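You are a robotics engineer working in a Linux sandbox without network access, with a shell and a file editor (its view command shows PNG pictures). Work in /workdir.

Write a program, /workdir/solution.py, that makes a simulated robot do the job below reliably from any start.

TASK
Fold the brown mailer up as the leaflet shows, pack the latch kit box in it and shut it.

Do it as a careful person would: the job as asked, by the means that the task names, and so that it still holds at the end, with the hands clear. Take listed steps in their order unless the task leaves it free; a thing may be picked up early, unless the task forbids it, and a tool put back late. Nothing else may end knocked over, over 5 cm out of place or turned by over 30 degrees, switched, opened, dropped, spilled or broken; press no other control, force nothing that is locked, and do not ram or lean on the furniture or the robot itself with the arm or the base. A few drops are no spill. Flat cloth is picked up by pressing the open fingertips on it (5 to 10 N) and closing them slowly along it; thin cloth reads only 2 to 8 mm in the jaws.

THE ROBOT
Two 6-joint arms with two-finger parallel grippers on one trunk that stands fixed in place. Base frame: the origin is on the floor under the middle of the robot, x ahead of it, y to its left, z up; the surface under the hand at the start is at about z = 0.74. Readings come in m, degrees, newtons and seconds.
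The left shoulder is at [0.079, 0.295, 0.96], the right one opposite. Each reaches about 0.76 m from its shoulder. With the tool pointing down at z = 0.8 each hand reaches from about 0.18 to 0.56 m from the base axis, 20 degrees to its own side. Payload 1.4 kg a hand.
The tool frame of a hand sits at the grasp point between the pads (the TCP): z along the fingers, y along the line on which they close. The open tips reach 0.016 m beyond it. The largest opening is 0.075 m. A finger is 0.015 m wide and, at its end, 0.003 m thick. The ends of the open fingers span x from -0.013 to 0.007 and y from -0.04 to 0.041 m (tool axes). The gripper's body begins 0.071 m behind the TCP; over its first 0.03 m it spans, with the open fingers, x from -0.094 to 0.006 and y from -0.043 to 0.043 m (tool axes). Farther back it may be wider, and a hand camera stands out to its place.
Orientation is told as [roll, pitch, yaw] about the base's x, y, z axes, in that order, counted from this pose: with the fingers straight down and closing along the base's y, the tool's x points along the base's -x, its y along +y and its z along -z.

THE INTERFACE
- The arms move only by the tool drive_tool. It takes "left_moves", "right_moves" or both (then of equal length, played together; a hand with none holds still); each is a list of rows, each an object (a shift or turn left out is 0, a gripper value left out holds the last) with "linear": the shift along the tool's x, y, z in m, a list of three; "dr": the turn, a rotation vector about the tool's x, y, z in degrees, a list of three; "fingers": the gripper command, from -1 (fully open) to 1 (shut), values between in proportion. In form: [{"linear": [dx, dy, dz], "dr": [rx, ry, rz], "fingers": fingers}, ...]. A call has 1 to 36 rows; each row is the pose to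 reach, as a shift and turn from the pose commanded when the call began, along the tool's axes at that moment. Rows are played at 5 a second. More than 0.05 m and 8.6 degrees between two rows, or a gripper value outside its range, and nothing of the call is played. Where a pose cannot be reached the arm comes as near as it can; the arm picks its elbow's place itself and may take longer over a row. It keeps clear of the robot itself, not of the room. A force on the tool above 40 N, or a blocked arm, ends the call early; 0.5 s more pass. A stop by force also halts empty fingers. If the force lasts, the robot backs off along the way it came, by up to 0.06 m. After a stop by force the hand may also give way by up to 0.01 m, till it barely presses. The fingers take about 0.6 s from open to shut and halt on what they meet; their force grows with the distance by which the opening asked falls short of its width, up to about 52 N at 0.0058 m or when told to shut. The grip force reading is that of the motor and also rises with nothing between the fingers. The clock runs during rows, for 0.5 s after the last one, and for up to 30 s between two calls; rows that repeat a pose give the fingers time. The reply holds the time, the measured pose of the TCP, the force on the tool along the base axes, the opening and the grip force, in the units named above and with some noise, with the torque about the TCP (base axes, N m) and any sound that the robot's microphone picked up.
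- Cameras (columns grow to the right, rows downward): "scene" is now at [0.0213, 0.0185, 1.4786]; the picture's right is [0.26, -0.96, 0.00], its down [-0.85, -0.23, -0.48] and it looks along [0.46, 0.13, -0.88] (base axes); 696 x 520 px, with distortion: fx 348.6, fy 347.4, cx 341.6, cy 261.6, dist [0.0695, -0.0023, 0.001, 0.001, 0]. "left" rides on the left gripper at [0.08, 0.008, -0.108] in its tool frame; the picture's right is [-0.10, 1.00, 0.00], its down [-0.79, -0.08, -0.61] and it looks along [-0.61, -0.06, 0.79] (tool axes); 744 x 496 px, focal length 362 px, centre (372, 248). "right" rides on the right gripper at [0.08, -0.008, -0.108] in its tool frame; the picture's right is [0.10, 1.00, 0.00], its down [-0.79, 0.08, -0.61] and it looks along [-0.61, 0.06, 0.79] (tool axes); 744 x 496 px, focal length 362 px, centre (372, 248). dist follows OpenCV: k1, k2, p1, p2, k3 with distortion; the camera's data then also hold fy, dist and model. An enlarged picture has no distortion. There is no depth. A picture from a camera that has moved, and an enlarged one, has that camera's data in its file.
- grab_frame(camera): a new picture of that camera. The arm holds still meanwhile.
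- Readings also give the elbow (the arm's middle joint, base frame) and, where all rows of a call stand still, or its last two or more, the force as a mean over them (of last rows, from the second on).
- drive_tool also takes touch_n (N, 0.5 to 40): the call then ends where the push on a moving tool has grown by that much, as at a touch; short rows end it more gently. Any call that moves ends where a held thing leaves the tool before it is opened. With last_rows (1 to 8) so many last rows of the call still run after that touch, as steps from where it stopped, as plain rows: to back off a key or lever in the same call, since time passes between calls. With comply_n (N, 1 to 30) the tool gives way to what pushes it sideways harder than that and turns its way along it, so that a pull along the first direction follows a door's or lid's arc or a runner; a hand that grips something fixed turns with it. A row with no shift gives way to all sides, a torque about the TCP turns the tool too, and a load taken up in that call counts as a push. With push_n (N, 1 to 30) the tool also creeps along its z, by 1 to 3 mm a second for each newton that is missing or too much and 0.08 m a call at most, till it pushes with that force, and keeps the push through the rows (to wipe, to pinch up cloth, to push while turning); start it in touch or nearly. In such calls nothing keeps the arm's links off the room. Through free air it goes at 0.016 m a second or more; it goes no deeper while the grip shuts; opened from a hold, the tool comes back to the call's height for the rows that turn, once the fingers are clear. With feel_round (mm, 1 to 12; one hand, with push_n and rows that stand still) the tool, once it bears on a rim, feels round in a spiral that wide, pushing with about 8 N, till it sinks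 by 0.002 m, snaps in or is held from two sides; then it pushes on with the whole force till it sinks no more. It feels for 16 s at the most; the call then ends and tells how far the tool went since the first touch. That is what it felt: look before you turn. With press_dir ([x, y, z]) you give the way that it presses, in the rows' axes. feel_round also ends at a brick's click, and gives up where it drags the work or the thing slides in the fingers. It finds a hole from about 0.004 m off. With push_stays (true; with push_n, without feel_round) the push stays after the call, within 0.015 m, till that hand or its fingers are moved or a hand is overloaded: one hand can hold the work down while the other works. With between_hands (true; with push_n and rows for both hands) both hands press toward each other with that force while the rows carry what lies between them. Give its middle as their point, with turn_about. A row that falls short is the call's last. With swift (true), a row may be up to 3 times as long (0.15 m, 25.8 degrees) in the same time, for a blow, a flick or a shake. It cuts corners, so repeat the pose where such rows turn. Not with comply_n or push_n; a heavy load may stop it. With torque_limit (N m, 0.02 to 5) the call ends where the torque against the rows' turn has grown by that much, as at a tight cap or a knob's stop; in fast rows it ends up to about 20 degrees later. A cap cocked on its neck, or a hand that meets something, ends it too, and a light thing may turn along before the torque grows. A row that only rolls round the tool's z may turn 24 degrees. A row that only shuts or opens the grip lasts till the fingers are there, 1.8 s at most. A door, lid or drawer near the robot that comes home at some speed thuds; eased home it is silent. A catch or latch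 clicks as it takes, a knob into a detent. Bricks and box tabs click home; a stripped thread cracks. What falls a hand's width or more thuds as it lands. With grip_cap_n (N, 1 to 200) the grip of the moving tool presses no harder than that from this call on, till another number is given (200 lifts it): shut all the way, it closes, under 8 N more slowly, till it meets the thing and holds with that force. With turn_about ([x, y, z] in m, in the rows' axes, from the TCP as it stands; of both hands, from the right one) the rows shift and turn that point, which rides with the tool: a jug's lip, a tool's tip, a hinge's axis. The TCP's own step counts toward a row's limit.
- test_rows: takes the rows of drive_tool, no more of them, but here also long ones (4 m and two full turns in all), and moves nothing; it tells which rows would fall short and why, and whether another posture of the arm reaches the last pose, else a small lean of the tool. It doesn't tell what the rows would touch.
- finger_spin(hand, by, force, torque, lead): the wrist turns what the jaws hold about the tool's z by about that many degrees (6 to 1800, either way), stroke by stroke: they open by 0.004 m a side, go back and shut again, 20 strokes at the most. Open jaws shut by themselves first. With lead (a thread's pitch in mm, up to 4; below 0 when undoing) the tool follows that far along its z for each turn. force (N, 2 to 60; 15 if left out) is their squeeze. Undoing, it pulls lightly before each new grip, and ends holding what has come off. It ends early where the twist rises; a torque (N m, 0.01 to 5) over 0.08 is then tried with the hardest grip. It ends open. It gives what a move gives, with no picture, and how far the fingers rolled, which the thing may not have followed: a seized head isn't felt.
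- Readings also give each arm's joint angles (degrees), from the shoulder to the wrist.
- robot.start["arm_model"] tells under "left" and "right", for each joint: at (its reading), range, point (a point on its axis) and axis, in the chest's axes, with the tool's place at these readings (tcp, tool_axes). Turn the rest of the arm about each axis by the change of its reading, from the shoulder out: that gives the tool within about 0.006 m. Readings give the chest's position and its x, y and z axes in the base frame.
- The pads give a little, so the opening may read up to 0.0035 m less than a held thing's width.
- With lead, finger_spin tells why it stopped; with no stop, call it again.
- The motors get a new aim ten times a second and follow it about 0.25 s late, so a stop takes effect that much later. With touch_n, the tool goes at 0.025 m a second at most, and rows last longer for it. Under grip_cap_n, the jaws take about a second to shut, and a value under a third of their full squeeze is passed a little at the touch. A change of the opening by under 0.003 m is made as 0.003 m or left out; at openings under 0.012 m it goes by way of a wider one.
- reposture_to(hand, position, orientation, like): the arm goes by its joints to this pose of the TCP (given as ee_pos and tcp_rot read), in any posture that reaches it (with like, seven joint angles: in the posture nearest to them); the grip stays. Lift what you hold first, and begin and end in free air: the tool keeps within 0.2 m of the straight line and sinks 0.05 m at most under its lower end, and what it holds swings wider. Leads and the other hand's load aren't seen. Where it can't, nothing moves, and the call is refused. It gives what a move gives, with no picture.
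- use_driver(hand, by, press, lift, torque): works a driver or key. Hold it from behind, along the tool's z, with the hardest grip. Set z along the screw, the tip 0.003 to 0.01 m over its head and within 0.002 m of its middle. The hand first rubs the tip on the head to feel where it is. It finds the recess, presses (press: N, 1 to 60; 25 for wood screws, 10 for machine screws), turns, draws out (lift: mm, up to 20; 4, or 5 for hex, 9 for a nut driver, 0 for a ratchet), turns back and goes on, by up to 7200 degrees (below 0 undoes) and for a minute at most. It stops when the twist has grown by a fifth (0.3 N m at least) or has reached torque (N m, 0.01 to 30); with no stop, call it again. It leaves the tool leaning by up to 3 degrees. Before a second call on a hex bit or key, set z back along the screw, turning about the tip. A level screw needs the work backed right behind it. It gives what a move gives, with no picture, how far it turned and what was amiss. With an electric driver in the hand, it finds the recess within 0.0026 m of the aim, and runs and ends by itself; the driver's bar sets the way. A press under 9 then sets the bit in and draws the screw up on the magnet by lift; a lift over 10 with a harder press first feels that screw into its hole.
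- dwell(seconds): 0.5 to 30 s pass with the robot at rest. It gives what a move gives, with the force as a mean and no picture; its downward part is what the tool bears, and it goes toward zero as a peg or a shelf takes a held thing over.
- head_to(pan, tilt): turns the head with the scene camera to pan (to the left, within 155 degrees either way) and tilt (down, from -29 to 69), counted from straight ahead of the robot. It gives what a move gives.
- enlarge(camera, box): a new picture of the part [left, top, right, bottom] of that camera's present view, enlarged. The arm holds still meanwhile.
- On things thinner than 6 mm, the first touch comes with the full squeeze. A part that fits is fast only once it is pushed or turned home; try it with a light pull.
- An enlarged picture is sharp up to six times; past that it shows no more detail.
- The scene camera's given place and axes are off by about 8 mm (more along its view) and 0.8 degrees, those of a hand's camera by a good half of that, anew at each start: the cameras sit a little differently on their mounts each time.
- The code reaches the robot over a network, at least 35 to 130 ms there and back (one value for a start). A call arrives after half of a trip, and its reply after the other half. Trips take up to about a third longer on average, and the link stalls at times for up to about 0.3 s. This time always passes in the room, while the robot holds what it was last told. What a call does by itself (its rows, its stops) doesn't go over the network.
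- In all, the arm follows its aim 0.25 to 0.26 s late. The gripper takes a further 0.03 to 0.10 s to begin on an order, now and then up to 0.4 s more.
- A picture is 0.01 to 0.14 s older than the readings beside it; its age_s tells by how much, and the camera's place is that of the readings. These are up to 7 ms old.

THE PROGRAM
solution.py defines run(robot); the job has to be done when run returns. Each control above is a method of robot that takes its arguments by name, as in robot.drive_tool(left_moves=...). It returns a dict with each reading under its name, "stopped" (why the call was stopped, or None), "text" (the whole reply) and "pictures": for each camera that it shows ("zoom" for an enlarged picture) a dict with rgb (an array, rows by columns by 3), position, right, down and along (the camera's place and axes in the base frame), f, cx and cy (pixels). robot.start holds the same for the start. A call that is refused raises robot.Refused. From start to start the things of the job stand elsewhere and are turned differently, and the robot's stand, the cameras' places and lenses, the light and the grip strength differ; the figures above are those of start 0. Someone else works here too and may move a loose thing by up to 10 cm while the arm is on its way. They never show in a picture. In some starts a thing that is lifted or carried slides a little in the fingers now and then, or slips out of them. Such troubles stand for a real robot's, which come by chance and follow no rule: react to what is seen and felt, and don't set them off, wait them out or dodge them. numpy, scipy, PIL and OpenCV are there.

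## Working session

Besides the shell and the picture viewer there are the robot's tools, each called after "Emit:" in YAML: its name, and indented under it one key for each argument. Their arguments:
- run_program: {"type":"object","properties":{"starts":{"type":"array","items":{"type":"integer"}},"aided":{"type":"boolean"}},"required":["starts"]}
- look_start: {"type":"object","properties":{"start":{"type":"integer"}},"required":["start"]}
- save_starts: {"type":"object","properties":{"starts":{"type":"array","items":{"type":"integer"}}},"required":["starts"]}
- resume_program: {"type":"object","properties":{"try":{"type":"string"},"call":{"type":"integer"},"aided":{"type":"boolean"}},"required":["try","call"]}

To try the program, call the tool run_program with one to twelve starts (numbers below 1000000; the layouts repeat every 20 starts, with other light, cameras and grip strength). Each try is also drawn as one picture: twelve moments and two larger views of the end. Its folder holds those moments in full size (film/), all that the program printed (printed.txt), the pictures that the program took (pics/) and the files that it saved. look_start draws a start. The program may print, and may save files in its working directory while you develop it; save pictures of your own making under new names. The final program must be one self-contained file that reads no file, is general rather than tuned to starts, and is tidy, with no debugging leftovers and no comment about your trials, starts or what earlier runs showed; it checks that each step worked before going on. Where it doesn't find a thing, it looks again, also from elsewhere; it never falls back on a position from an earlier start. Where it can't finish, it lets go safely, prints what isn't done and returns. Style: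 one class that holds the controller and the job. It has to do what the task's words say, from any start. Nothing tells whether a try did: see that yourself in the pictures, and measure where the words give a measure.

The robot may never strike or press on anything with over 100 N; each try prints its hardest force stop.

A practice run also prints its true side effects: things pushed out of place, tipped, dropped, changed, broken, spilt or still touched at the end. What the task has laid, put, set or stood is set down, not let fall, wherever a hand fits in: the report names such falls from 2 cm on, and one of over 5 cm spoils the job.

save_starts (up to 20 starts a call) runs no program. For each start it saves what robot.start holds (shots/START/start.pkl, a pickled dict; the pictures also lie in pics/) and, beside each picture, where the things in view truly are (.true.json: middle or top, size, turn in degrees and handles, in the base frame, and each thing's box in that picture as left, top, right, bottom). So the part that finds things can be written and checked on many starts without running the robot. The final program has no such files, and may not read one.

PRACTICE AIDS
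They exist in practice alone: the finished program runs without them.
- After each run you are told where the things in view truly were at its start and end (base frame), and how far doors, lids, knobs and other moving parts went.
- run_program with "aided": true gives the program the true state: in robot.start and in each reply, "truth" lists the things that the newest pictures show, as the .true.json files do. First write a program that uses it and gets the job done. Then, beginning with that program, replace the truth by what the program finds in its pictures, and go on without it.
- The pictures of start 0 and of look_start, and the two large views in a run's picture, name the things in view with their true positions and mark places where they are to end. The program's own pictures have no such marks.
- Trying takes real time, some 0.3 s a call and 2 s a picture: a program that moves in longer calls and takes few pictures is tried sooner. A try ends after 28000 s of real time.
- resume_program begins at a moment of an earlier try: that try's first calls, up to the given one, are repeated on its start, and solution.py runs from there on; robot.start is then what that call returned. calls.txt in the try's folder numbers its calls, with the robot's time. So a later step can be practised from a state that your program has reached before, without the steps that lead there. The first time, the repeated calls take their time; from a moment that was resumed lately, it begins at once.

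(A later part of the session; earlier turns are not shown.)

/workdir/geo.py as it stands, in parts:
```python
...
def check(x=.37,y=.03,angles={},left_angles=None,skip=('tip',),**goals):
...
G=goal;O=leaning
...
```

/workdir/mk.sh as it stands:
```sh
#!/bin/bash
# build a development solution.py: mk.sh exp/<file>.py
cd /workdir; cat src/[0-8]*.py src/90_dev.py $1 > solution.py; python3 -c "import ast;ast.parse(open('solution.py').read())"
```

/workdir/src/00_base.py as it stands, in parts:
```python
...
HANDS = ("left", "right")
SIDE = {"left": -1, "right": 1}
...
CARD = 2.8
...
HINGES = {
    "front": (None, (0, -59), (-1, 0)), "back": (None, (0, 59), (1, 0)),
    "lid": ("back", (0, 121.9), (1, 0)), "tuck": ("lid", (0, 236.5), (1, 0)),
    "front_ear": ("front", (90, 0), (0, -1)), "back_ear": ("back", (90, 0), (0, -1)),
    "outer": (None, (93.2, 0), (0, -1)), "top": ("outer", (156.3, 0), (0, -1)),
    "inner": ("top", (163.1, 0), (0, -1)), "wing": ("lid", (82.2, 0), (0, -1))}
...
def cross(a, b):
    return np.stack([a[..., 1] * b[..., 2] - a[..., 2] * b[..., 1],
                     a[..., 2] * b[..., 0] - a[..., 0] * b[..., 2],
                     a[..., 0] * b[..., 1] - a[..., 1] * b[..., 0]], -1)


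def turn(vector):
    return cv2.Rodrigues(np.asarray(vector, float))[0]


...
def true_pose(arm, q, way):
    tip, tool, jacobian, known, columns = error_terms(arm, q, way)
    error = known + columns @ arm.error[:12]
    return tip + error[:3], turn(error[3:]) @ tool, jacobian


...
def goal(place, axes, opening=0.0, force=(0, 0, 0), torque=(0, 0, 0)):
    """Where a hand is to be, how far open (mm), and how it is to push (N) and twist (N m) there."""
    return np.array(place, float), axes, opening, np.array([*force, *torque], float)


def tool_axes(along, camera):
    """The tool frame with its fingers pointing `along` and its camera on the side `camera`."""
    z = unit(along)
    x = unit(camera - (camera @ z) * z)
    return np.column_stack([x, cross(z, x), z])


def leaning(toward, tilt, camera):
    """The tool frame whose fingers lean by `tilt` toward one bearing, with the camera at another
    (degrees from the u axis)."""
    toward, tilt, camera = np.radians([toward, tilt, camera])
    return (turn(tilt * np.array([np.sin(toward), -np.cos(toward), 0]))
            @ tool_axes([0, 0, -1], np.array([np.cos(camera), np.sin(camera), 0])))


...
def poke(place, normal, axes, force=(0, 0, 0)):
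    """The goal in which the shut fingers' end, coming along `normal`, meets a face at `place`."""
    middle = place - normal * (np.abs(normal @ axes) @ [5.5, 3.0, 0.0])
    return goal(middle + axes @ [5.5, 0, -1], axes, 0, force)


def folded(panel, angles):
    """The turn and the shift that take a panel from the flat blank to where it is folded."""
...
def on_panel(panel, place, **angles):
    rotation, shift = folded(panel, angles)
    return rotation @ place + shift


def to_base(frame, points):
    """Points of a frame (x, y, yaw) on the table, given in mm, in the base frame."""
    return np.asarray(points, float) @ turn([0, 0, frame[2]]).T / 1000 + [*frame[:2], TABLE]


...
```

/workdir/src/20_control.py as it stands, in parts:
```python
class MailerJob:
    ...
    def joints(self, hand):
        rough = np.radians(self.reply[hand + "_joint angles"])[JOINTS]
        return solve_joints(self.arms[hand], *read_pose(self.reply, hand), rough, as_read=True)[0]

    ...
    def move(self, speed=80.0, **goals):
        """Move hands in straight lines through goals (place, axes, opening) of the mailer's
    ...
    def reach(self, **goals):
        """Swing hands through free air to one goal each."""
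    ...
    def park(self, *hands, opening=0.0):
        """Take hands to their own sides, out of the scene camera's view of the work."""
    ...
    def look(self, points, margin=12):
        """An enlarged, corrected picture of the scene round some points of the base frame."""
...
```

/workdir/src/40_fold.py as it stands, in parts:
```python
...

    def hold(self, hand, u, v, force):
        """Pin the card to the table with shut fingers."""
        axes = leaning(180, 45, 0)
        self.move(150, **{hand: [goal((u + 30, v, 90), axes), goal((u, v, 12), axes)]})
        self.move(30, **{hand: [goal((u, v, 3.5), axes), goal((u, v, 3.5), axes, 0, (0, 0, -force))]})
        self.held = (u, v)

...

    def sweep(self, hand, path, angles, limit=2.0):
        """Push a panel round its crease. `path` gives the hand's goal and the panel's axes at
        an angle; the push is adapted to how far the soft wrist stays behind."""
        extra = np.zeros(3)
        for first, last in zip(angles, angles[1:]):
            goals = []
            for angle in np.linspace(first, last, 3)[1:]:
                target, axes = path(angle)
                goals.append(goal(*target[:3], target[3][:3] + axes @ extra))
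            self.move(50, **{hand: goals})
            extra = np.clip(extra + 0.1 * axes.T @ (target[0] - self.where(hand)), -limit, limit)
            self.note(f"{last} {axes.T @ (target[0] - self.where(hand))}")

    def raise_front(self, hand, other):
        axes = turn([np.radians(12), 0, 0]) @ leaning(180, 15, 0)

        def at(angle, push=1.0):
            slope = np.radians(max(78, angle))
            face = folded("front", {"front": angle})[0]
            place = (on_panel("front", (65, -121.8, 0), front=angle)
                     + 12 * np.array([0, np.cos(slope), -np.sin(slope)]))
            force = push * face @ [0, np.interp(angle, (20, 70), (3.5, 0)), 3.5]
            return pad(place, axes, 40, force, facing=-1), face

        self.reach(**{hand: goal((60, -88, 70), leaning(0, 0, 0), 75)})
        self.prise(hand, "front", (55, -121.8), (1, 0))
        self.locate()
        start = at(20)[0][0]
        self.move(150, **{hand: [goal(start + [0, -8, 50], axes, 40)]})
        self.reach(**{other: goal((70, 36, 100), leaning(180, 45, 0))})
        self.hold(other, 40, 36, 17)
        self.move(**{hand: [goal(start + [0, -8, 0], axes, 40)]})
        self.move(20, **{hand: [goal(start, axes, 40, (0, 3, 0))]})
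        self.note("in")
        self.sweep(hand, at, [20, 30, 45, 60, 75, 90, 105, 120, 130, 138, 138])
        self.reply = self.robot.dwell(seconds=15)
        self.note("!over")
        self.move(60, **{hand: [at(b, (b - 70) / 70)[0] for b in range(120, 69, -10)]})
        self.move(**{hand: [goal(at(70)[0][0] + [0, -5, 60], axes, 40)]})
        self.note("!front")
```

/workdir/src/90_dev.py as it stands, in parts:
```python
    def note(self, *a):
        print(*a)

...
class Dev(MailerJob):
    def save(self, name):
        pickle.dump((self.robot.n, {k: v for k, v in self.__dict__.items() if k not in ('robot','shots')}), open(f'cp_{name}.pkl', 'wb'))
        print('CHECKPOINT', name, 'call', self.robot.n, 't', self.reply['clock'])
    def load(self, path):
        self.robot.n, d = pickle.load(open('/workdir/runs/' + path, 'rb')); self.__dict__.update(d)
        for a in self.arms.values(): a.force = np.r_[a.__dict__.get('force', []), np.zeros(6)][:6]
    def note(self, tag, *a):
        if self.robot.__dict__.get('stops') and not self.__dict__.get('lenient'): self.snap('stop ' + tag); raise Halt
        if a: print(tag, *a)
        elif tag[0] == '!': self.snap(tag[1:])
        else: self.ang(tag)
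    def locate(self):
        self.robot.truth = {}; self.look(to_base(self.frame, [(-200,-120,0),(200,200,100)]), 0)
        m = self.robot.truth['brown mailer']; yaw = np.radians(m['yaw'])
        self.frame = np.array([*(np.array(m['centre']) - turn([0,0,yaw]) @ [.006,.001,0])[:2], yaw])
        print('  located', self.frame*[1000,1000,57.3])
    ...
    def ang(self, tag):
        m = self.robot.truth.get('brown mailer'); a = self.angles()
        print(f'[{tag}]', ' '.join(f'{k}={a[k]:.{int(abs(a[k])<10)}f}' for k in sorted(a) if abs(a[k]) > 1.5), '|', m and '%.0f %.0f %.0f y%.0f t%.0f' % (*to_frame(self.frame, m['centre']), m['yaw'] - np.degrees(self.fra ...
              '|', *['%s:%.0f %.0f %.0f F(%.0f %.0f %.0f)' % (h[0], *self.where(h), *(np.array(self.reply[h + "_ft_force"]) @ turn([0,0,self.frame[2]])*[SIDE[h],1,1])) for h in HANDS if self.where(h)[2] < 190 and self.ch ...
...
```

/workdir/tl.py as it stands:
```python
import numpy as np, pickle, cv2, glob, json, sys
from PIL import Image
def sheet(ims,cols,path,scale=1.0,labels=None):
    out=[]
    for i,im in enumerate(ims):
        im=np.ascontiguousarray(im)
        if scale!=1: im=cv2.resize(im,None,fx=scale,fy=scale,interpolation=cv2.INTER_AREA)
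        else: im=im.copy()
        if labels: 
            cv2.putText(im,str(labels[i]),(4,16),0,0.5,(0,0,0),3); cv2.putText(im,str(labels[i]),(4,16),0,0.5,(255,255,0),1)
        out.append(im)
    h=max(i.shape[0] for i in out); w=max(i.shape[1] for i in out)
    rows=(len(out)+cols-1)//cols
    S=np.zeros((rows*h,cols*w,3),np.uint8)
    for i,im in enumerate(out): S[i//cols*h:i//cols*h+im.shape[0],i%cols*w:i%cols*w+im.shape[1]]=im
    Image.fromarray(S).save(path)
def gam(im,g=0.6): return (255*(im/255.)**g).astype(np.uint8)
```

```bash
cd /workdir; python3 - <<'E'
s=open('/workdir/src/40_fold.py').read()
a=s.index("    def hold("); b=s.index("    def sweep(")
s=s[:a]+'''    def hold(self, hand, u, v, force, opening):
        """Pin the card to the table with two fingertips, so that it cannot turn either."""
        axes = leaning(180, 45, 0)
        self.move(150, **{hand: [goal((u + 30, v, 100), axes, opening), goal((u, v, 12), axes, opening)]})
        self.move(30, **{hand: [goal((u, v, 3.5), axes, opening),
                                goal((u, v, 3.5), axes, opening, (0, 0, -force))]})
        self.held = (u, v, opening)

    def release(self, hand):
        axes, (u, v, opening) = leaning(180, 45, 0), self.held
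        self.move(40, **{hand: [goal((u, v, 3.5), axes, opening), goal((u, v, 15), axes, opening)]})
        self.move(150, **{hand: [goal((u + 30, v, 100), axes, opening)]})

    def prise(self, hand, panel, edge, camera, times):
        """Crease a flat panel with one hand, so that it keeps a gap: one fingertip pins the card
        behind the crease, the other pad squeezes the panel's edge and is swung up."""
        _, crease, direction = HINGES[panel]
        hinge = np.array([*direction, 0.0])
        outward = cross(np.array([0, 0, 1.0]), hinge)
        span = min((np.array([*edge, 0]) - [*crease, 0]) @ outward + 9, 70.5)
        pin = np.array([*edge, CARD]) - span * outward

        def at(angle, press, gap, rise=0.0):
            end = on_panel(panel, (*edge, 0), **{panel: angle}) + max(gap, 0) * outward
            axes, middle = tool_axes(cross(end - pin, hinge), hinge * camera), (pin + end) / 2
            twist = cross(pin - middle, np.array([0, 0, -press / 1000])) * (0.3 if gap > 0 else 1)
            return goal(middle - axes[:, 2] + [0, 0, rise], axes, span + gap, (0, 0, -press),
                        twist + 0.1 * min(angle / 13, 1) * hinge)

        self.reach(**{hand: at(0, 0, 4.5, 80)})
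        for _ in range(times):
            self.move(150, **{hand: [at(0, 0, 4.5, 40), at(0, 0, 4.5, 8)]})
            self.move(20, **{hand: [at(0, 0, 4.5), at(0, 16, 4.5)]})
            self.move(**{hand: [at(0, 16, -5)] * 3}, grip_cap_n=12)
            self.move(**{hand: [at(angle, 16, -5) for angle in range(6, 37, 6)]})
            self.note(f"prise {self.reply[hand + '_opening'] * 1000:.1f}")
            place, axes = at(36, 0, 4.5)[:2]
            self.move(60, **{hand: [at(36, 6, 4.5), goal(place, axes, 75),
                                    goal(place + [0, 0, 40], axes, 75)]}, grip_cap_n=200)

'''+s[b:]
s=s.replace('''        self.reach(**{hand: goal((60, -88, 70), leaning(0, 0, 0), 75)})
        self.prise(hand, "front", (55, -121.8), (1, 0))''','''        self.prise(hand, "front", (55, -121.8), -1, 2)''')
s=s.replace("self.hold(other, 40, 36, 17)","self.hold(other, 40, 34, 17, 36)").replace("130, 138, 138])","130, 138, 144])")
s=s.replace('''        self.note("!front")
''','''        self.release(other)
        self.note("!front")

    def raise_back(self, hand, other):
        axes = leaning(170, 57, -95)

        def at(angle, push=1.0):
            angles = {"back": angle, "lid": 5 * push * min(angle / 15, 1),
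                      "wing": 18 + 12 * push * min(angle / 15, 1)}
            face = folded("wing", angles)[0]
            place = on_panel("wing", (124, 188, 0), **angles)
            return poke(place, face[:, 2], axes, 1.8 * push * face[:, 2]), face

        def low(u, w):
            return poke(np.array([u, 188, w]), np.zeros(3), axes)

        self.prise(hand, "wing", (135.5, 192), 1, 2)
        self.locate()
        self.move(150, **{hand: [low(160, 60)]})
        self.reach(**{other: goal((55, 0, 100), leaning(180, 45, 0), 40)})
        self.hold(other, 25, 0, 15, 40)
        self.move(**{hand: [low(146, 6)]})
        self.move(25, **{hand: [low(123, 4.5), at(0, 0)[0]]})
        self.note("!in")
        self.sweep(hand, at, [0, 8, 16, 30, 45, 60, 75])
        self.note("!up")
        self.move(60, **{hand: [at(b, (b - 30) / 45)[0] for b in range(66, 29, -9)]})
        self.release(other)
        self.hold(other, 165, 0, 20, 70)
        self.note("!held")
        self.move(60, **{hand: [at(b, (b - 30) / 45)[0] for b in range(39, 76, 9)]})
        self.sweep(hand, at, [75, 90, 105, 120, 130, 138, 144])
        self.reply = self.robot.dwell(seconds=15)
        self.note("!over")
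        self.move(80, **{hand: [at(b, (b - 75) / 65)[0] for b in range(135, 74, -10)]})
        self.move(**{hand: [goal(at(75, 0)[0][0] + [50, 10, 10], axes)]})
        self.release(other)
        self.note("!back")
''')
open('/workdir/src/40_fold.py','w').write(s)
E
cat > exp/e1.py <<'E'
def experiment(j):
    j.load('022_start0/cp_sq.pkl')
    j.raise_front('right','left')
    j.park(*HANDS); j.locate()
    j.save('front')
    j.raise_back('left','right')
    j.park(*HANDS); j.locate()
    j.save('back')
E
./mk.sh exp/e1.py; python3 - <<'E'
import os; os.chdir('/workdir')
from geo import *
for panel,edge,cam in (('front',(55,-121.8),-1),('wing',(135.5,192),1)):
    hinge=np.array([*HINGES[panel][2],0.]); outward=cross(np.array([0,0,1.]),hinge); print(outward,tool_axes(cross(outward,hinge),hinge*cam))
E
```

```text
[ 0. -1.  0.] [[ 1.  0. -0.]
 [ 0. -1. -0.]
 [ 0.  0. -1.]]
[ 1.  0. -0.] [[ 0. -1.  0.]
 [-1. -0. -0.]
 [ 0.  0. -1.]]
```

Emit:
resume_program:
  try: "022_start0"
  call: 111
  aided: true

```text
start 0: the program crashed; ended at 232 s after 37 calls; force stops 0; side effects: none; picture: runs/038_start0/film.png
truly, at the start (base frame, m): brown mailer middle [0.375, 0.164, 0.741], turned -127.0 degrees; latch kit box middle [0.454, -0.119, 0.754], turned -2.0 degrees; brown mailer inside top [0.379, 0.162, 0.743], turned -127.0 degrees; brown mailer front wall middle [0.303, 0.218, 0.741], turned to 0.0 degrees (shut 90.0, open 0.0); brown mailer left front ear middle [0.373, 0.311, 0.741], turned to -0.0 degrees (shut 90.0, open 0.0); brown mailer left outer wall middle [0.45, 0.264, 0.741], turned to -0.0 degrees (shut 90.0, open 0.0); brown mailer right front ear middle [0.234, 0.124, 0.741], turned to -0.0 degrees (shut 90.0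, open 0.0); brown mailer right outer wall middle [0.301, 0.064, 0.741], turned to -0.0 degrees (shut 90.0, open 0.0); brown mailer back wall middle [0.448, 0.11, 0.741], turned to -0.0 degrees (shut 90.0, open 0.0); brown mailer left wall top middle [0.471, 0.292, 0.741], turned to 0.0 degrees (shut 90.0, open 0.0); brown mailer left back ear middle [0.516, 0.204, 0.741], turned to 0.0 degrees (shut 90.0, open 0.0); brown mailer right wall top middle [0.28, 0.036, 0.741], turned to 0.0 degrees (shut 90.0, open 0.0); brown mailer left inner wall middle [0.491, 0.32, 0.741], turned to 0.0 degrees (shut 90.0, open 0.0); brown mailer right back ear middle [0.378, 0.018, 0.741], turned to 0.0 degrees (shut 90.0, open 0.0); brown mailer right inner wall middle [0.259, 0.008, 0.741], turned to 0.0 degrees (shut 90.0, open 0.0); brown mailer lid middle [0.519, 0.057, 0.741], turned to -0.0 degrees (shut 90.0, open 0.0)
truly, at the end (base frame, m): brown mailer middle [0.363, 0.029, 0.742], turned -91.0 degrees; latch kit box middle [0.551, -0.234, 0.754], turned 60.0 degrees; brown mailer inside top [0.367, 0.029, 0.743], turned -91.0 degrees; brown mailer left inner wall middle [0.368, 0.224, 0.742], turned to -0.0 degrees (shut 90.0, open 0.0); brown mailer left front ear middle [0.303, 0.147, 0.771], turned to -0.8 degrees (shut 90.0, open 0.0); brown mailer left wall top middle [0.367, 0.189, 0.742], turned to 0.3 degrees (shut 90.0, open 0.0); brown mailer left outer wall middle [0.366, 0.154, 0.742], turned to 0.1 degrees (shut 90.0, open 0.0); brown mailer right inner wall middle [0.358, -0.165, 0.742], turned to -0.0 degrees (shut 90.0, open 0.0); brown mailer right wall top middle [0.359, -0.13, 0.742], turned to 0.4 degrees (shut 90.0, open 0.0); brown mailer right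 front ear middle [0.297, -0.085, 0.771], turned to -0.8 degrees (shut 90.0, open 0.0); ice chest middle [0.517, -0.73, 0.828], turned -90.0 degrees; brown mailer left back ear middle [0.455, 0.143, 0.742], turned to 0.1 degrees (shut 90.0, open 0.0); brown mailer right outer wall middle [0.36, -0.095, 0.742], turned to 0.0 degrees (shut 90.0, open 0.0)
truly, parts that move: brown mailer front wall turns from 90 (shut) to 0 (open) degrees: 0 at the start, 0 to 138.7 on the way, 82.5 at the end; brown mailer left front ear turns from 90 (shut) to 0 (open) degrees: -0 at the start, -8 to -0 on the way, -0.8 at the end; brown mailer left outer wall turns from 90 (shut) to 0 (open) degrees: -0 at the start, -0 to 0.2 on the way, 0.1 at the end; brown mailer right front ear turns from 90 (shut) to 0 (open) degrees: -0 at the start, -8 to -0 on the way, -0.8 at the end; brown mailer right outer wall turns from 90 (shut) to 0 (open) degrees: -0 at the start, -0 to 0.1 on the way, 0 at the end; brown mailer back wall turns from 90 (shut) to 0 (open) degrees: -0 at the start, -0 to -0 on the way, 0 at the end; brown mailer left wall top turns from 90 (shut) to 0 (open) degrees: 0 at the start, 0 to 0.4 on the way, 0.3 at the end; brown mailer left back ear turns from 90 (shut) to 0 (open) degrees: 0 at the start, 0 to 0.1 on the way, 0.1 at the end
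[prise 66.3] F=37 | 6 1 1 y-0 t0 | r:57 -81 17 F(0 -2 15)
[prise 65.8] F=46 | 6 0 1 y-0 t0 |
  located [361.2  36.  -92. ]
[in] F=18 | 6 1 1 y0 t0 | l:44 29 -0 F(-0 -1 19) r:65 -96 14 F(1 -4 1)
[30 [-0.3 -0.8 -1.7]] F=30 | 6 1 1 y0 t0 | r:65 -90 25 F(1 -4 -1)
[45 [-0.4 -0.7  2.1]] F=41 | 6 2 1 y0 t0 | r:65 -83 35 F(0 -4 -2)
[60 [-0.8 -0.9  5.1]] F=53 | 6 2 1 y0 t0 | r:66 -74 44 F(1 -5 -3)
[75 [-0.2  1.  -3.7]] F=77 | 6 2 1 y0 t0 | r:65 -51 56 F(1 -3 0)
[90 [-0.3  0.3  1.8]] F=86 | 6 2 1 y0 t0 | r:65 -43 57 F(0 -5 -1)
[105 [-0.1  0.5  0.1]] F=103 | 6 2 1 y0 t0 | r:65 -28 55 F(1 -4 2)
[120 [-0.   0.6 -1.3]] F=121 | 6 2 1 y0 t0 | r:65 -14 50 F(2 -4 3)
[130 [ 0.1  0.3 -0.3]] F=130 | 6 2 1 y0 t0 | r:65 -7 45 F(1 -2 4)
[138 [ 0.1 -0.3  2.1]] F=135 | 6 2 1 y0 t0 | r:65 -4 42 F(1 -3 5)
[144 [ 0.1 -1.1  4.3]] F=138 eLF=-6.1 eRF=-6.1 | 6 2 1 y0 t0 |
[over] F=139 eLF=-8.0 eRF=-8.0 | 6 2 1 y1 t0 |
[front] F=82 | 7 2 2 y1 t0 | l:72 34 102 F(-0 0 -2) r:66 -65 111 F(-0 -0 -1)
  located [362.1  35.  -91. ]
CHECKPOINT front call 148 t 232.2
Traceback (most recent call last):
  File "solution.py", line 861, in run
    try: experiment(job)
         ~~~~~~~~~~^^^^^
  File "solution.py", line 869, in experiment
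    j.raise_back('left','right')
    ~~~~~~~~~~~~^^^^^^^^^^^^^^^^
  File "solution.py", line 778, in raise_back
    self.prise(hand, "wing", (135.5, 192), 1, 2)
    ~~~~~~~~~~^^^^^^^^^^^^^^^^^^^^^^^^^^^^^^^^^^
  File "solution.py", line 713, in prise
    self.reach(**{hand: at(0, 0, 4.5, 80)})
    ~~~~~~~~~~^^^^^^^^^^^^^^^^^^^^^^^^^^^^^
  File "solution.py", line 524, in reach
    raise Unfinished(f"the {hand} arm does not reach its place")
<run_path>.Unfinished: the left arm does not reach its place
```

```bash
cd /workdir; cat > o.py <<'E'
from geo import *
def at(a,lean,v,rise=0):
    edge=(135.5,v); hinge=np.array([0,-1.,0]); pin=np.array([73.2,v,2.8]); end=on_panel('wing',(*edge,0),wing=a)
    R=tool_axes(cross(end-pin,hinge),hinge)@turn([0,np.radians(-lean),0])
    return G((pin+end)/2+[0,0,rise],R,66)
for h in HANDS:
  for lean in (0,10,20,30):
    print(h,lean,at(0,lean,180)[1][:,2])
    for a,r in ((0,0),(0,50),(18,0),(36,0),(36,40)): print('   ',a,r,check(.363,.035,**{h:at(a,lean,182,r)})[:40])
E
python3 o.py
```

```text
left 0 [-0.  0. -1.]
    0 0 l [16 78 27 70 87 16] MISS5 z 92:body ro
    0 50 l [16 82  9 86 87 16] MISS32 z 139:body 
    18 0 l [ 21  86  11  86 102  21] MISS47 z 89:
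    36 0 l [ 25  89   7  86 116  28] MISS46 z 72:
    36 40 l [ 25  86   4  86 116  28] MISS33 z 108
left 10 [-0.   0.2 -1. ]
    0 0 l [17 69 46 54 90 17] z 92:body rob 60:-
    0 50 l [17 66 40 63 90 17] z 142:body rob 60:
    18 0 l [ 22  91   4  84 106  20] MISS4 z 72:b
    36 0 l [ 27  88   9  86 120  25] MISS38 z 77:
    36 40 l [ 27  85   5  86 120  25] MISS25 z 113
left 20 [-0.   0.3 -0.9]
    0 0 l [18 56 71 32 94 18] z 85:camera rob 60
    0 50 l [18 52 68 39 94 18] z 135:camera rob 6
    18 0 l [ 23  62  58  44 109  19] z 88:body ro
    36 0 l [ 28  77  31  65 124  22] z 77:body ro
    36 40 l [ 28  76  23  74 124  22] z 117:body r
left 30 [-0.   0.5 -0.9]
    0 0 l [19 49 88 12 97 18] z 61:camera rob 60
    0 50 l [19 43 86 20 97 18] z 111:camera rob 6
    18 0 l [ 25  53  78  23 113  17] z 68:camera 
    36 0 l [ 30  61  64  37 128  16] z 70:camera 
    36 40 l [ 30  57  62  43 128  16] z 110:camera
right 0 [-0.  0. -1.]
    0 0 r [23 90  4 83 88 23] MISS45 z 90:body r
    0 50 r [22 84  4 82 87 23] MISS15 z 138:body 
    18 0 r [ 27  77  27  66 101  26] MISS15 z 97:
    36 0 r [ 31  79  29  75 114  34] MISS62 z 71:
    36 40 r [ 32  84   4  83 115  27] MISS25 z 127
right 10 [-0.   0.2 -1. ]
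    0 0 r [24 83 17 68 92 24] MISS1 z 93:body ro
    0 50 r [24 84  4 78 92 24] MISS2 z 141:body r
    18 0 r [ 29  75  32  68 106  27] MISS34 z 88:
    36 0 r [ 33  75  35  73 120  31] MISS64 z 76:
    36 40 r [ 33  74  30  75 120  32] MISS48 z 108
right 20 [-0.   0.3 -0.9]
    0 0 r [25 63 57 39 96 25] z 85:camera rob 60
    0 50 r [25 59 53 47 96 25] z 135:camera rob 6
    18 0 r [ 30  77  27  62 111  26] z 89:body ro
    36 0 r [ 35  90   4  82 125  29] MISS36 z 74:
    36 40 r [ 35  70  36  65 124  26] MISS25 z 115
right 30 [-0.   0.5 -0.9]
    0 0 r [ 27  54  77  19 101  25] z 62:camera 
    0 50 r [ 27  49  74  27 101  25] z 112:camera
    18 0 r [ 32  61  61  35 116  24] z 69:camera 
    36 0 r [ 36  78  30  59 129  24] z 71:camera 
    36 40 r [ 36  77  21  68 129  24] z 111:camera
```

```bash
cd /workdir; python3 - <<'E'
s=open('/workdir/src/40_fold.py').read()
s=s.replace("def prise(self, hand, panel, edge, camera, times):","def prise(self, hand, panel, edge, camera, lean, times):")
s=s.replace("axes, middle = tool_axes(cross(end - pin, hinge), hinge * camera), (pin + end) / 2","axes = tool_axes(cross(end - pin, hinge), hinge * camera) @ turn([0, -np.radians(lean), 0])\n            middle = (pin + end) / 2")
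s=s.replace("(55, -121.8), -1, 2)","(55, -121.8), -1, 0, 2)").replace("(135.5, 192), 1, 2)","(135.5, 184), 1, 25, 2)")
open('/workdir/src/40_fold.py','w').write(s)
E
cat > exp/e1.py <<'E'
def experiment(j):
    j.load('038_start0/cp_front.pkl')
    j.raise_back('left','right')
    j.park(*HANDS); j.locate()
    j.save('back')
E
./mk.sh exp/e1.py
```

```text
(no output)
```

Emit:
resume_program:
  try: "038_start0"
  call: 148
  aided: true

```text
start 0: the program ran to its end; ended at 330 s after 48 calls; force stops 0; side effects: none; picture: runs/039_start0/film.png
truly, at the start (base frame, m): brown mailer middle [0.375, 0.164, 0.741], turned -127.0 degrees; latch kit box middle [0.454, -0.119, 0.754], turned -2.0 degrees; brown mailer inside top [0.379, 0.162, 0.743], turned -127.0 degrees; brown mailer front wall middle [0.303, 0.218, 0.741], turned to 0.0 degrees (shut 90.0, open 0.0); brown mailer left front ear middle [0.373, 0.311, 0.741], turned to -0.0 degrees (shut 90.0, open 0.0); brown mailer left outer wall middle [0.45, 0.264, 0.741], turned to -0.0 degrees (shut 90.0, open 0.0); brown mailer right front ear middle [0.234, 0.124, 0.741], turned to -0.0 degrees (shut 90.0, open 0.0); brown mailer right outer wall middle [0.301, 0.064, 0.741], turned to -0.0 degrees (shut 90.0, open 0.0); brown mailer back wall middle [0.448, 0.11, 0.741], turned to -0.0 degrees (shut 90.0, open 0.0); brown mailer left wall top middle [0.471, 0.292, 0.741], turned to 0.0 degrees (shut 90.0, open 0.0); brown mailer left back ear middle [0.516, 0.204, 0.741], turned to 0.0 degrees (shut 90.0, open 0.0); brown mailer right wall top middle [0.28, 0.036, 0.741], turned to 0.0 degrees (shut 90.0, open 0.0); brown mailer left inner wall middle [0.491, 0.32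, 0.741], turned to 0.0 degrees (shut 90.0, open 0.0); brown mailer right back ear middle [0.378, 0.018, 0.741], turned to 0.0 degrees (shut 90.0, open 0.0); brown mailer right inner wall middle [0.259, 0.008, 0.741], turned to 0.0 degrees (shut 90.0, open 0.0); brown mailer lid middle [0.519, 0.057, 0.741], turned to -0.0 degrees (shut 90.0, open 0.0)
truly, at the end (base frame, m): brown mailer middle [0.364, 0.032, 0.742], turned -91.0 degrees; latch kit box middle [0.551, -0.234, 0.754], turned 60.0 degrees; brown mailer inside top [0.368, 0.032, 0.743], turned -91.0 degrees; brown mailer left inner wall middle [0.368, 0.226, 0.742], turned to -0.0 degrees (shut 90.0, open 0.0); brown mailer left front ear middle [0.303, 0.149, 0.771], turned to -0.8 degrees (shut 90.0, open 0.0); brown mailer left wall top middle [0.367, 0.192, 0.742], turned to 0.3 degrees (shut 90.0, open 0.0); brown mailer left outer wall middle [0.366, 0.157, 0.742], turned to 0.1 degrees (shut 90.0, open 0.0); brown mailer right inner wall middle [0.36, -0.162, 0.742], turned to 0.6 degrees (shut 90.0, open 0.0); brown mailer right wall top middle [0.361, -0.128, 0.742], turned to -0.7 degrees (shut 90.0, open 0.0); ice chest middle [0.517, -0.73, 0.828], turned -90.0 degrees; brown mailer right front ear middle [0.298, -0.083, 0.771], turned to -0.8 degrees (shut 90.0, open 0.0); brown mailer left back ear middle [0.455, 0.146, 0.742], turned to 0.2 degrees (shut 90.0, open 0.0); brown mailer right outer wall middle [0.362, -0.093, 0.742], turned to 0.0 degrees (shut 90.0, open 0.0)
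truly, parts that move: brown mailer front wall turns from 90 (shut) to 0 (open) degrees: 0 at the start, 0 to 138.7 on the way, 81.8 at the end; brown mailer left front ear turns from 90 (shut) to 0 (open) degrees: -0 at the start, -8 to -0 on the way, -0.8 at the end; brown mailer left outer wall turns from 90 (shut) to 0 (open) degrees: -0 at the start, -0 to 0.2 on the way, 0.1 at the end; brown mailer right front ear turns from 90 (shut) to 0 (open) degrees: -0 at the start, -8 to -0 on the way, -0.8 at the end; brown mailer right outer wall turns from 90 (shut) to 0 (open) degrees: -0 at the start, -0.1 to 0.1 on the way, 0 at the end; brown mailer back wall turns from 90 (shut) to 0 (open) degrees: -0 at the start, -0.1 to 12.1 on the way, 0.1 at the end; brown mailer left wall top turns from 90 (shut) to 0 (open) degrees: 0 at the start, 0 to 0.4 on the way, 0.3 at the end; brown mailer left back ear turns from 90 (shut) to 0 (open) degrees: 0 at the start, 0 to 0.2 on the way, 0.2 at the end
[prise 58.0] F=82 | 5 1 2 y0 t0 | l:100 180 14 F(1 -3 17)
[prise 56.9] F=82 wL=35 | 4 2 2 y0 t0 |
  located [363.1  37.  -91. ]
[in] F=82 wL=13 | 6 1 1 y0 t0 | l:126 178 5 F(1 2 -0) r:28 -5 -1 F(1 -1 16)
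[8 [1.5 4.4 1.3]] B=5.4 F=82 lid=1.6 wL=29 | 6 1 1 y0 t0 | l:122 174 32 F(1 5 -2)
[16 [1.2 5.9 0.4]] B=12 F=82 lid=5.1 wL=35 | 6 1 1 y0 t0 | l:121 165 54 F(1 3 -2)
[30 [ 0.8 -1.5 -6.2]] F=82 wL=16 | 6 1 1 y0 t0 | l:118 152 88 F(-0 2 -2)
[45 [ 1.3 -2.2 -6.3]] F=82 wL=16 | 6 1 1 y0 t0 | l:118 127 111 F(1 2 -1)
[60 [ 1.5 -0.5 -3.5]] F=82 wL=16 | 6 1 1 y0 t0 | l:119 98 123 F(2 2 -1)
[75 [ 0.6 -0.2 -4.8]] F=82 wL=16 | 6 1 1 y0 t0 | l:119 63 131 F(1 2 -0)
[up] F=82 wL=16 | 6 1 1 y0 t0 |
[held] F=82 wL=16 | 6 1 2 y0 t0 | l:125 161 75 F(0 -2 0) r:170 -7 -1 F(2 -1 23)
[90 [ -1.4   2.3 -11.2]] F=82 wL=16 | 6 1 2 y0 t0 | l:118 23 126 F(0 -2 -0)
[105 [-0.2 -1.5 -5.7]] F=82 wL=16 | 6 1 2 y0 t0 | l:119 -5 119 F(0 1 -0)
[120 [-0.2 -2.  -2.4]] F=82 wL=16 | 6 1 2 y0 t0 | l:121 -32 102 F(0 1 -0)
[130 [-0.8 -0.5 -3.1]] F=82 wL=16 | 6 1 2 y0 t0 | l:121 -47 84 F(0 -1 1)
[138 [ 0.7 -0.2 -1.1]] F=82 wL=16 | 6 1 2 y0 t0 | l:120 -56 70 F(-1 -0 -1)
[144 [ 0.1 -0.2 -0.5]] F=82 wL=16 | 5 1 2 y0 t0 | l:121 -63 58 F(-1 -1 2)
[over] F=82 | 5 1 2 y0 t0 |
[back] F=82 wL=16 | 5 1 2 y0 t0 | l:174 88 137 F(-1 -1 0) r:196 1 97 F(-0 0 -1)
  located [363.1  38.  -91. ]
CHECKPOINT back call 196 t 329.9
```

```bash
cd /workdir; python3 - <<'E'
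s=open('/workdir/src/40_fold.py').read()
a=s.index("    def raise_back(")
s=s[:a]+'''    def raise_back(self, hand, other):
        def at(angle, push=1.0):
            u, tilt, bent = (np.interp(angle, (0, 6, 12, 30, 90), values) for values in (
                (124, 114, 108, 106, 106), (60, 70, 74, 74, 66), (0, 8, 10, 8, 8)))
            angles = {"back": angle, "lid": 7 * push * min(angle / 15, 1), "wing": 15 + bent * push}
            face = folded("wing", angles)[0]
            place = on_panel("wing", (u, 194, 0), **angles)
            return poke(place, face[:, 2], leaning(170, tilt, -95), 1.8 * push * face[:, 2]), face

        def low(u, w):
            return poke(np.array([u, 194, w]), np.zeros(3), leaning(170, 60, -95))

        self.prise(hand, "wing", (135.5, 184), 1, 25, 2)
        self.locate()
        self.move(150, **{hand: [low(160, 60)]})
        self.reach(**{other: goal((55, 0, 100), leaning(180, 45, 0), 40)})
        self.hold(other, 25, 0, 15, 40)
        self.move(**{hand: [low(146, 6)]})
        self.move(25, **{hand: [low(123, 4.5), at(0, 0)[0]]})
        self.note("in")
        self.sweep(hand, at, [0, 6, 12, 20, 30, 45, 60, 75])
        self.note("!up")
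        self.move(60, **{hand: [at(b, (b - 30) / 45)[0] for b in range(66, 29, -9)]})
        self.release(other)
        self.hold(other, 165, 0, 20, 70)
        self.note("!held")
        self.move(60, **{hand: [at(b, (b - 30) / 45)[0] for b in range(39, 76, 9)]})
        self.sweep(hand, at, [75, 90, 105, 120, 130, 138, 144])
        self.reply = self.robot.dwell(seconds=15)
        self.note("!over")
        self.move(80, **{hand: [at(b, (b - 75) / 65)[0] for b in range(135, 74, -10)]})
        place, axes = at(75, 0)[0][:2]
        self.move(**{hand: [goal(place + [60, 5, 10], axes)]})
        self.release(other)
        self.note("!back")
'''
open('/workdir/src/40_fold.py','w').write(s)
E
cat > o.py <<'E'
from geo import *
def at(angle, push=1.0):
            u, tilt, bent = (np.interp(angle, (0, 6, 12, 30, 90), values) for values in (
                (124, 114, 108, 106, 106), (60, 70, 74, 74, 66), (0, 8, 10, 8, 8)))
            angles = {"back": angle, "lid": 7 * push * min(angle / 15, 1), "wing": 15 + bent * push}
            face = folded("wing", angles)[0]
            place = on_panel("wing", (u, 194, 0), **angles)
            return poke(place, face[:, 2], leaning(170, tilt, -95), 1.8 * push * face[:, 2]), angles
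for a in (0,6,12,30,75,120,144):
    g,A=at(a); print(a,g[0],check(.363,.035,{**A,'wing':0,'front':82},{'wing':A['wing']},left=g))
E
python3 o.py; ./mk.sh exp/e1.py
```

```text
0 [123.9 188.4   7.9] l [-2 74 56 35 31 10] z 22:body rob 60:- card 16:finger/Lwing | 
6 [113.6 186.   26.6] l [-3 72 62 24 21 16] z 24:body rob 60:- card 6:finger/Lwing | 
12 [108.1 181.9  41.6] l [-2 70 68 16 17 21] z 33:body rob 60:- card 0:finger/Lwing | 
30 [106.9 163.7  78.4] l [-2 60 78 16 17 21] z 69:body rob 60:- card 0:finger/Lwing | 
75 [107.2  77.3 133.8] l [ -2  36 104  19  23  16] z 132:body rob 60:- card 5:finger/Lwing | 
120 [107.  -23.8 111.7] l [ -2  23 132   6  25  14] z 111:body rob 60:- card 15:finger/Lwing | 
144 [106.7 -62.3  70.1] l [ -2  28 143  -8  25  13] z 69:body rob 24:camera/plate card 18:finger/Lwing | 
```

Emit:
resume_program:
  try: "038_start0"
  call: 148
  aided: true

```text
start 0: the program ran to its end; ended at 331 s after 48 calls; force stops 0; side effects: none; picture: runs/040_start0/film.png
truly, at the start (base frame, m): brown mailer middle [0.375, 0.164, 0.741], turned -127.0 degrees; latch kit box middle [0.454, -0.119, 0.754], turned -2.0 degrees; brown mailer inside top [0.379, 0.162, 0.743], turned -127.0 degrees; brown mailer front wall middle [0.303, 0.218, 0.741], turned to 0.0 degrees (shut 90.0, open 0.0); brown mailer left front ear middle [0.373, 0.311, 0.741], turned to -0.0 degrees (shut 90.0, open 0.0); brown mailer left outer wall middle [0.45, 0.264, 0.741], turned to -0.0 degrees (shut 90.0, open 0.0); brown mailer right front ear middle [0.234, 0.124, 0.741], turned to -0.0 degrees (shut 90.0, open 0.0); brown mailer right outer wall middle [0.301, 0.064, 0.741], turned to -0.0 degrees (shut 90.0, open 0.0); brown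 mailer back wall middle [0.448, 0.11, 0.741], turned to -0.0 degrees (shut 90.0, open 0.0); brown mailer left wall top middle [0.471, 0.292, 0.741], turned to 0.0 degrees (shut 90.0, open 0.0); brown mailer left back ear middle [0.516, 0.204, 0.741], turned to 0.0 degrees (shut 90.0, open 0.0); brown mailer right wall top middle [0.28, 0.036, 0.741], turned to 0.0 degrees (shut 90.0, open 0.0); brown mailer left inner wall middle [0.491, 0.32, 0.741], turned to 0.0 degrees (shut 90.0, open 0.0); brown mailer right back ear middle [0.378, 0.018, 0.741], turned to 0.0 degrees (shut 90.0, open 0.0); brown mailer right inner wall middle [0.259, 0.008, 0.741], turned to 0.0 degrees (shut 90.0, open 0.0); brown mailer lid middle [0.519, 0.057, 0.741], turned to -0.0 degrees (shut 90.0, open 0.0)
truly, at the end (base frame, m): brown mailer middle [0.364, 0.031, 0.742], turned -91.0 degrees; latch kit box middle [0.551, -0.234, 0.754], turned 60.0 degrees; brown mailer inside top [0.368, 0.031, 0.743], turned -91.0 degrees; brown mailer left inner wall middle [0.368, 0.226, 0.742], turned to -0.0 degrees (shut 90.0, open 0.0); brown mailer left front ear middle [0.303, 0.149, 0.771], turned to -0.8 degrees (shut 90.0, open 0.0); brown mailer left wall top middle [0.368, 0.191, 0.742], turned to 0.3 degrees (shut 90.0, open 0.0); brown mailer left outer wall middle [0.367, 0.156, 0.742], turned to 0.1 degrees (shut 90.0, open 0.0); brown mailer right inner wall middle [0.36, -0.163, 0.742], turned to 0.5 degrees (shut 90.0, open 0.0); brown mailer right wall top middle [0.361, -0.128, 0.742], turned to -0.6 degrees (shut 90.0, open 0.0); ice chest middle [0.517, -0.73, 0.828], turned -90.0 degrees; brown mailer right front ear middle [0.298, -0.083, 0.771], turned to -0.8 degrees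 (shut 90.0, open 0.0); brown mailer left back ear middle [0.456, 0.146, 0.742], turned to 0.1 degrees (shut 90.0, open 0.0); brown mailer right outer wall middle [0.362, -0.094, 0.742], turned to 0.0 degrees (shut 90.0, open 0.0); brown mailer front wall middle [0.301, 0.033, 0.772], turned to 82.4 degrees (shut 90.0, open 0.0)
truly, parts that move: brown mailer front wall turns from 90 (shut) to 0 (open) degrees: 0 at the start, 0 to 82.5 on the way, 82.4 at the end; brown mailer left front ear turns from 90 (shut) to 0 (open) degrees: -0 at the start, -0.8 to -0 on the way, -0.8 at the end; brown mailer left outer wall turns from 90 (shut) to 0 (open) degrees: -0 at the start, -0 to 0.2 on the way, 0.1 at the end; brown mailer right front ear turns from 90 (shut) to 0 (open) degrees: -0 at the start, -0.8 to -0 on the way, -0.8 at the end; brown mailer right outer wall turns from 90 (shut) to 0 (open) degrees: -0 at the start, -0.1 to 0.1 on the way, 0 at the end; brown mailer back wall turns from 90 (shut) to 0 (open) degrees: -0 at the start, -0 to -0 on the way, 0 at the end; brown mailer left wall top turns from 90 (shut) to 0 (open) degrees: 0 at the start, 0 to 0.3 on the way, 0.3 at the end; brown mailer left back ear turns from 90 (shut) to 0 (open) degrees: 0 at the start, 0 to 0.1 on the way, 0.1 at the end
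[prise 58.2] F=82 | 5 1 2 y0 t0 | l:101 181 14 F(1 -3 17)
[prise 57.5] F=82 | 4 1 2 y0 t0 | l:101 180 15 F(-1 1 13)
  located [362.1  37.  -91. ]
[in] F=82 | 6 1 1 y0 t0 | l:132 186 4 F(2 2 -1) r:28 -5 -1 F(2 -1 17)
[6 [-0.8  1.5 -5.1]] F=82 | 6 2 1 y0 t0 | l:112 184 31 F(1 4 -2)
[12 [-0.8  1.7 -2.6]] F=82 | 6 2 1 y0 t0 | l:108 180 44 F(1 2 -1)
[20 [ 0.  -1.8 -1.8]] F=82 | 6 2 1 y0 t0 | l:107 176 62 F(2 2 -2)
[30 [ 0.3  1.3 -2.7]] F=82 | 6 2 1 y0 t0 | l:106 161 80 F(1 1 -0)
[45 [ 0.1  1.5 -1.2]] F=82 | 6 2 1 y0 t0 | l:107 139 104 F(-0 1 -0)
[60 [-0.2  0.2 -4.5]] F=82 | 6 2 1 y0 t0 | l:106 107 124 F(0 2 -1)
[75 [-0.5 -0.2 -0.8]] F=82 | 6 2 1 y0 t0 | l:107 76 134 F(0 3 -0)
[up] F=82 | 6 2 1 y0 t0 |
[held] F=82 | 6 2 2 y0 t0 | l:106 171 69 F(0 -1 0) r:170 -9 -1 F(1 -0 22)
[90 [-1.1  0.4 -8.6]] F=82 | 6 2 2 y0 t0 | l:105 34 134 F(1 1 0)
[105 [ 0.  -1.8 -6.9]] F=82 | 6 2 2 y0 t0 | l:104 1 127 F(1 1 -1)
[120 [-0.1 -0.4 -4.3]] F=82 | 6 2 2 y0 t0 | l:105 -27 110 F(-0 2 -0)
[130 [ 1.3 -0.4 -1.2]] F=82 | 6 2 2 y0 t0 | l:105 -43 96 F(-1 -1 -1)
[138 [-0.3  0.9 -0.6]] F=82 | 6 2 2 y0 t0 | l:107 -54 81 F(-0 -0 1)
[144 [-0.  -1.2 -0.4]] F=82 | 6 2 2 y0 t0 | l:107 -64 70 F(-2 -0 1)
[over] F=82 | 6 2 2 y0 t0 |
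[back] F=82 | 6 2 2 y0 t0 | l:166 93 141 F(-2 -1 -0) r:198 -0 99 F(-1 0 0)
  located [363.1  37.  -91. ]
CHECKPOINT back call 196 t 330.9
```

```bash
cd /workdir; cat > exp/k2.py <<'E'
def experiment(j):
    j.load('038_start0/cp_front.pkl')
    def trial(hand,panel,edge,lean,share,cap,press=16,tip=0,speed=6,sq=5):
        _, crease, direction = HINGES[panel]
        hinge = np.array([*direction, 0.0]); outward = cross(np.array([0, 0, 1.0]), hinge)
        span = min((np.array([*edge, 0]) - [*crease, 0]) @ outward + 9, 70.5)
        pin = np.array([*edge, CARD]) - span * outward
        def at(angle, press, gap, rise=0.0, share=1):
            end = on_panel(panel, (*edge, 0), **{panel: angle}) + max(gap, 0) * outward
            axes = tool_axes(cross(end - pin, hinge), hinge) @ turn([0, -np.radians(lean), 0])
            middle = (pin + end) / 2
            twist = cross(pin - middle, np.array([0, 0, -press / 1000])) * share
            return goal(middle - axes[:, 2] + [0, 0, rise], axes, span + gap, (0, 0, -press), twist + 0.1 * min(angle / 13, 1) * hinge)
        j.reach(**{hand: at(0, 0, 4.5, 80)})
        j.move(150, **{hand: [at(0, 0, 4.5, 40), at(0, 0, 4.5, 8)]})
        j.move(20, **{hand: [at(0, 0, 4.5), at(0, press, 4.5,0,share)]})
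        def tilt():
            a=j.arms[hand]; R=true_pose(a,j.joints(hand),a.way)[1]; return round(float(np.degrees(np.arcsin(R[2,1]))*SIDE[hand]),1)
        t0=tilt()
        j.move(**{hand: [at(0, press, -sq,0,share)] * 3}, grip_cap_n=cap); t1=tilt(); o=j.reply[hand+'_opening']*1000
        j.robot.truth={}; j.look(to_base(j.frame,[(-200,-120,0),(200,200,100)]),0)
        j.move(**{hand: [at(angle, press, -sq) for angle in range(speed, 31, speed)]})
        j.ang(f"{hand} {panel} lean{lean} share{share} cap{cap} tilt {t0} {t1} open {o:.1f}/{span:.1f} -> {j.reply[hand+'_opening']*1000:.1f}")
        place, axes = at(30, 0, 4.5)[:2]
        j.move(60, **{hand: [at(30, 6, 4.5), goal(place, axes, 75), goal(place + [0, 0, 60], axes, 75)]}, grip_cap_n=200)
        j.locate()
    trial('left','wing',(135.5,184),22,0,12)
    trial('left','back_ear',(144,80),22,0,6)
    trial('left','inner',(223.5,0),22,0.3,12)
    j.park('left')
    trial('right','wing',(135.5,184),26,0,6)
    trial('right','back_ear',(144,80),22,0,18)
    trial('right','inner',(223.5,0),0,0.3,12)
E
./mk.sh exp/k2.py
```

```text
(no output)
```

Emit:
resume_program:
  try: "038_start0"
  call: 148
  aided: true

```text
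start 0: the program ran to its end; ended at 310 s after 49 calls; force stops 0; side effects: none; picture: runs/041_start0/film.png
truly, at the start (base frame, m): brown mailer middle [0.375, 0.164, 0.741], turned -127.0 degrees; latch kit box middle [0.454, -0.119, 0.754], turned -2.0 degrees; brown mailer inside top [0.379, 0.162, 0.743], turned -127.0 degrees; brown mailer front wall middle [0.303, 0.218, 0.741], turned to 0.0 degrees (shut 90.0, open 0.0); brown mailer left front ear middle [0.373, 0.311, 0.741], turned to -0.0 degrees (shut 90.0, open 0.0); brown mailer left outer wall middle [0.45, 0.264, 0.741], turned to -0.0 degrees (shut 90.0, open 0.0); brown mailer right front ear middle [0.234, 0.124, 0.741], turned to -0.0 degrees (shut 90.0, open 0.0); brown mailer right outer wall middle [0.301, 0.064, 0.741], turned to -0.0 degrees (shut 90.0, open 0.0); brown mailer back wall middle [0.448, 0.11, 0.741], turned to -0.0 degrees (shut 90.0, open 0.0); brown mailer left wall top middle [0.471, 0.292, 0.741], turned to 0.0 degrees (shut 90.0, open 0.0); brown mailer left back ear middle [0.516, 0.204, 0.741], turned to 0.0 degrees (shut 90.0, open 0.0); brown mailer right wall top middle [0.28, 0.036, 0.741], turned to 0.0 degrees (shut 90.0, open 0.0); brown mailer left inner wall middle [0.491, 0.32, 0.741], turned to 0.0 degrees (shut 90.0, open 0.0); brown mailer right back ear middle [0.378, 0.018, 0.741], turned to 0.0 degrees (shut 90.0, open 0.0); brown mailer right inner wall middle [0.259, 0.008, 0.741], turned to 0.0 degrees (shut 90.0, open 0.0); brown mailer lid middle [0.519, 0.057, 0.741], turned to -0.0 degrees (shut 90.0, open 0.0)
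truly, at the end (base frame, m): brown mailer middle [0.364, 0.031, 0.742], turned -91.0 degrees; latch kit box middle [0.551, -0.234, 0.754], turned 60.0 degrees; brown mailer inside top [0.368, 0.031, 0.743], turned -91.0 degrees; brown mailer right inner wall middle [0.359, -0.163, 0.742], turned to -0.5 degrees (shut 90.0, open 0.0); brown mailer right wall top middle [0.36, -0.129, 0.742], turned to 0.8 degrees (shut 90.0, open 0.0); brown mailer right outer wall middle [0.361, -0.094, 0.742], turned to -0.0 degrees (shut 90.0, open 0.0); brown mailer right front ear middle [0.298, -0.083, 0.771], turned to -0.8 degrees (shut 90.0, open 0.0); brown mailer right back ear middle [0.45, -0.087, 0.745], turned to 8.2 degrees (shut 90.0, open 0.0); brown mailer front wall middle [0.301, 0.033, 0.772], turned to 82.3 degrees (shut 90.0, open 0.0); brown mailer right lid wing middle [0.541, -0.078, 0.745], turned to 8.9 degrees (shut 90.0, open 0.0); brown mailer back wall middle [0.454, 0.029, 0.742], turned to -0.0 degrees (shut 90.0, open 0.0); brown mailer lid middle [0.543, 0.027, 0.742], turned to 0.0 degrees (shut 90.0, open 0.0); brown mailer left front ear middle [0.303, 0.149, 0.771], turned to -0.8 degrees (shut 90.0, open 0.0); brown mailer left outer wall middle [0.367, 0.156, 0.742], turned to -0.0 degrees (shut 90.0, open 0.0); brown mailer left back ear middle [0.456, 0.145, 0.742], turned to 0.1 degrees (shut 90.0, open 0.0); brown mailer tuck flap middle [0.628, 0.025, 0.742], turned to 0.2 degrees (shut 90.0, open 0.0)
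truly, parts that move: brown mailer front wall turns from 90 (shut) to 0 (open) degrees: 0 at the start, 0 to 82.5 on the way, 82.3 at the end; brown mailer left front ear turns from 90 (shut) to 0 (open) degrees: -0 at the start, -0.8 to -0 on the way, -0.8 at the end; brown mailer left outer wall turns from 90 (shut) to 0 (open) degrees: -0 at the start, -0.1 to 0.1 on the way, -0 at the end; brown mailer right front ear turns from 90 (shut) to 0 (open) degrees: -0 at the start, -0.8 to -0 on the way, -0.8 at the end; brown mailer right outer wall turns from 90 (shut) to 0 (open) degrees: -0 at the start, -0.1 to -0 on the way, -0 at the end; brown mailer back wall turns from 90 (shut) to 0 (open) degrees: -0 at the start, -0 to -0 on the way, -0 at the end; brown mailer left wall top turns from 90 (shut) to 0 (open) degrees: 0 at the start, 0 to 14.4 on the way, 0.9 at the end; brown mailer left back ear turns from 90 (shut) to 0 (open) degrees: 0 at the start, 0 to 0.1 on the way, 0.1 at the end
[left wing lean22 share0 cap12 tilt 1.9 2.0 open 58.5/62.3 -> 56.9] F=82 | 4 2 2 y0 t0 | l:103 181 12 F(1 -3 17)
  located [363.1  37.  -91. ]
[left back_ear lean22 share0 cap6 tilt 2.0 2.0 open 63.2/63.0 -> 56.4] F=82 | 5 1 2 y0 t0 | l:110 75 13 F(0 -1 15)
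  located [363.1  38.  -91. ]
[left inner lean22 share0.3 cap12 tilt 1.8 1.7 open 67.9/69.4 -> 65.5] F=82 iL=15 tL=14 | 3 1 2 y0 t0 | l:187 -5 16 F(-0 -1 16)
  located [363.1  41.  -91. ]
[right wing lean26 share0 cap6 tilt 1.8 1.8 open 62.4/62.3 -> 58.0] F=82 wR=29 | 7 1 2 y0 t0 | r:102 178 9 F(0 -2 14)
  located [363.1  40.  -91. ]
[right back_ear lean22 share0 cap18 tilt 1.9 1.8 open 59.3/63.0 -> 58.0] F=82 eRB=29 wR=8.9 | 7 1 2 y0 t0 | r:112 73 12 F(1 -0 14)
  located [363.1  39.  -91. ]
[right inner lean0 share0.3 cap12 tilt 1.6 1.6 open 67.3/69.4 -> 65.0] F=82 eRB=8.2 iR=14 tR=14 wR=8.9 | 8 1 2 y0 t0 | r:188 -3 14 F(1 -2 15)
  located [363.1  37.  -91. ]
```

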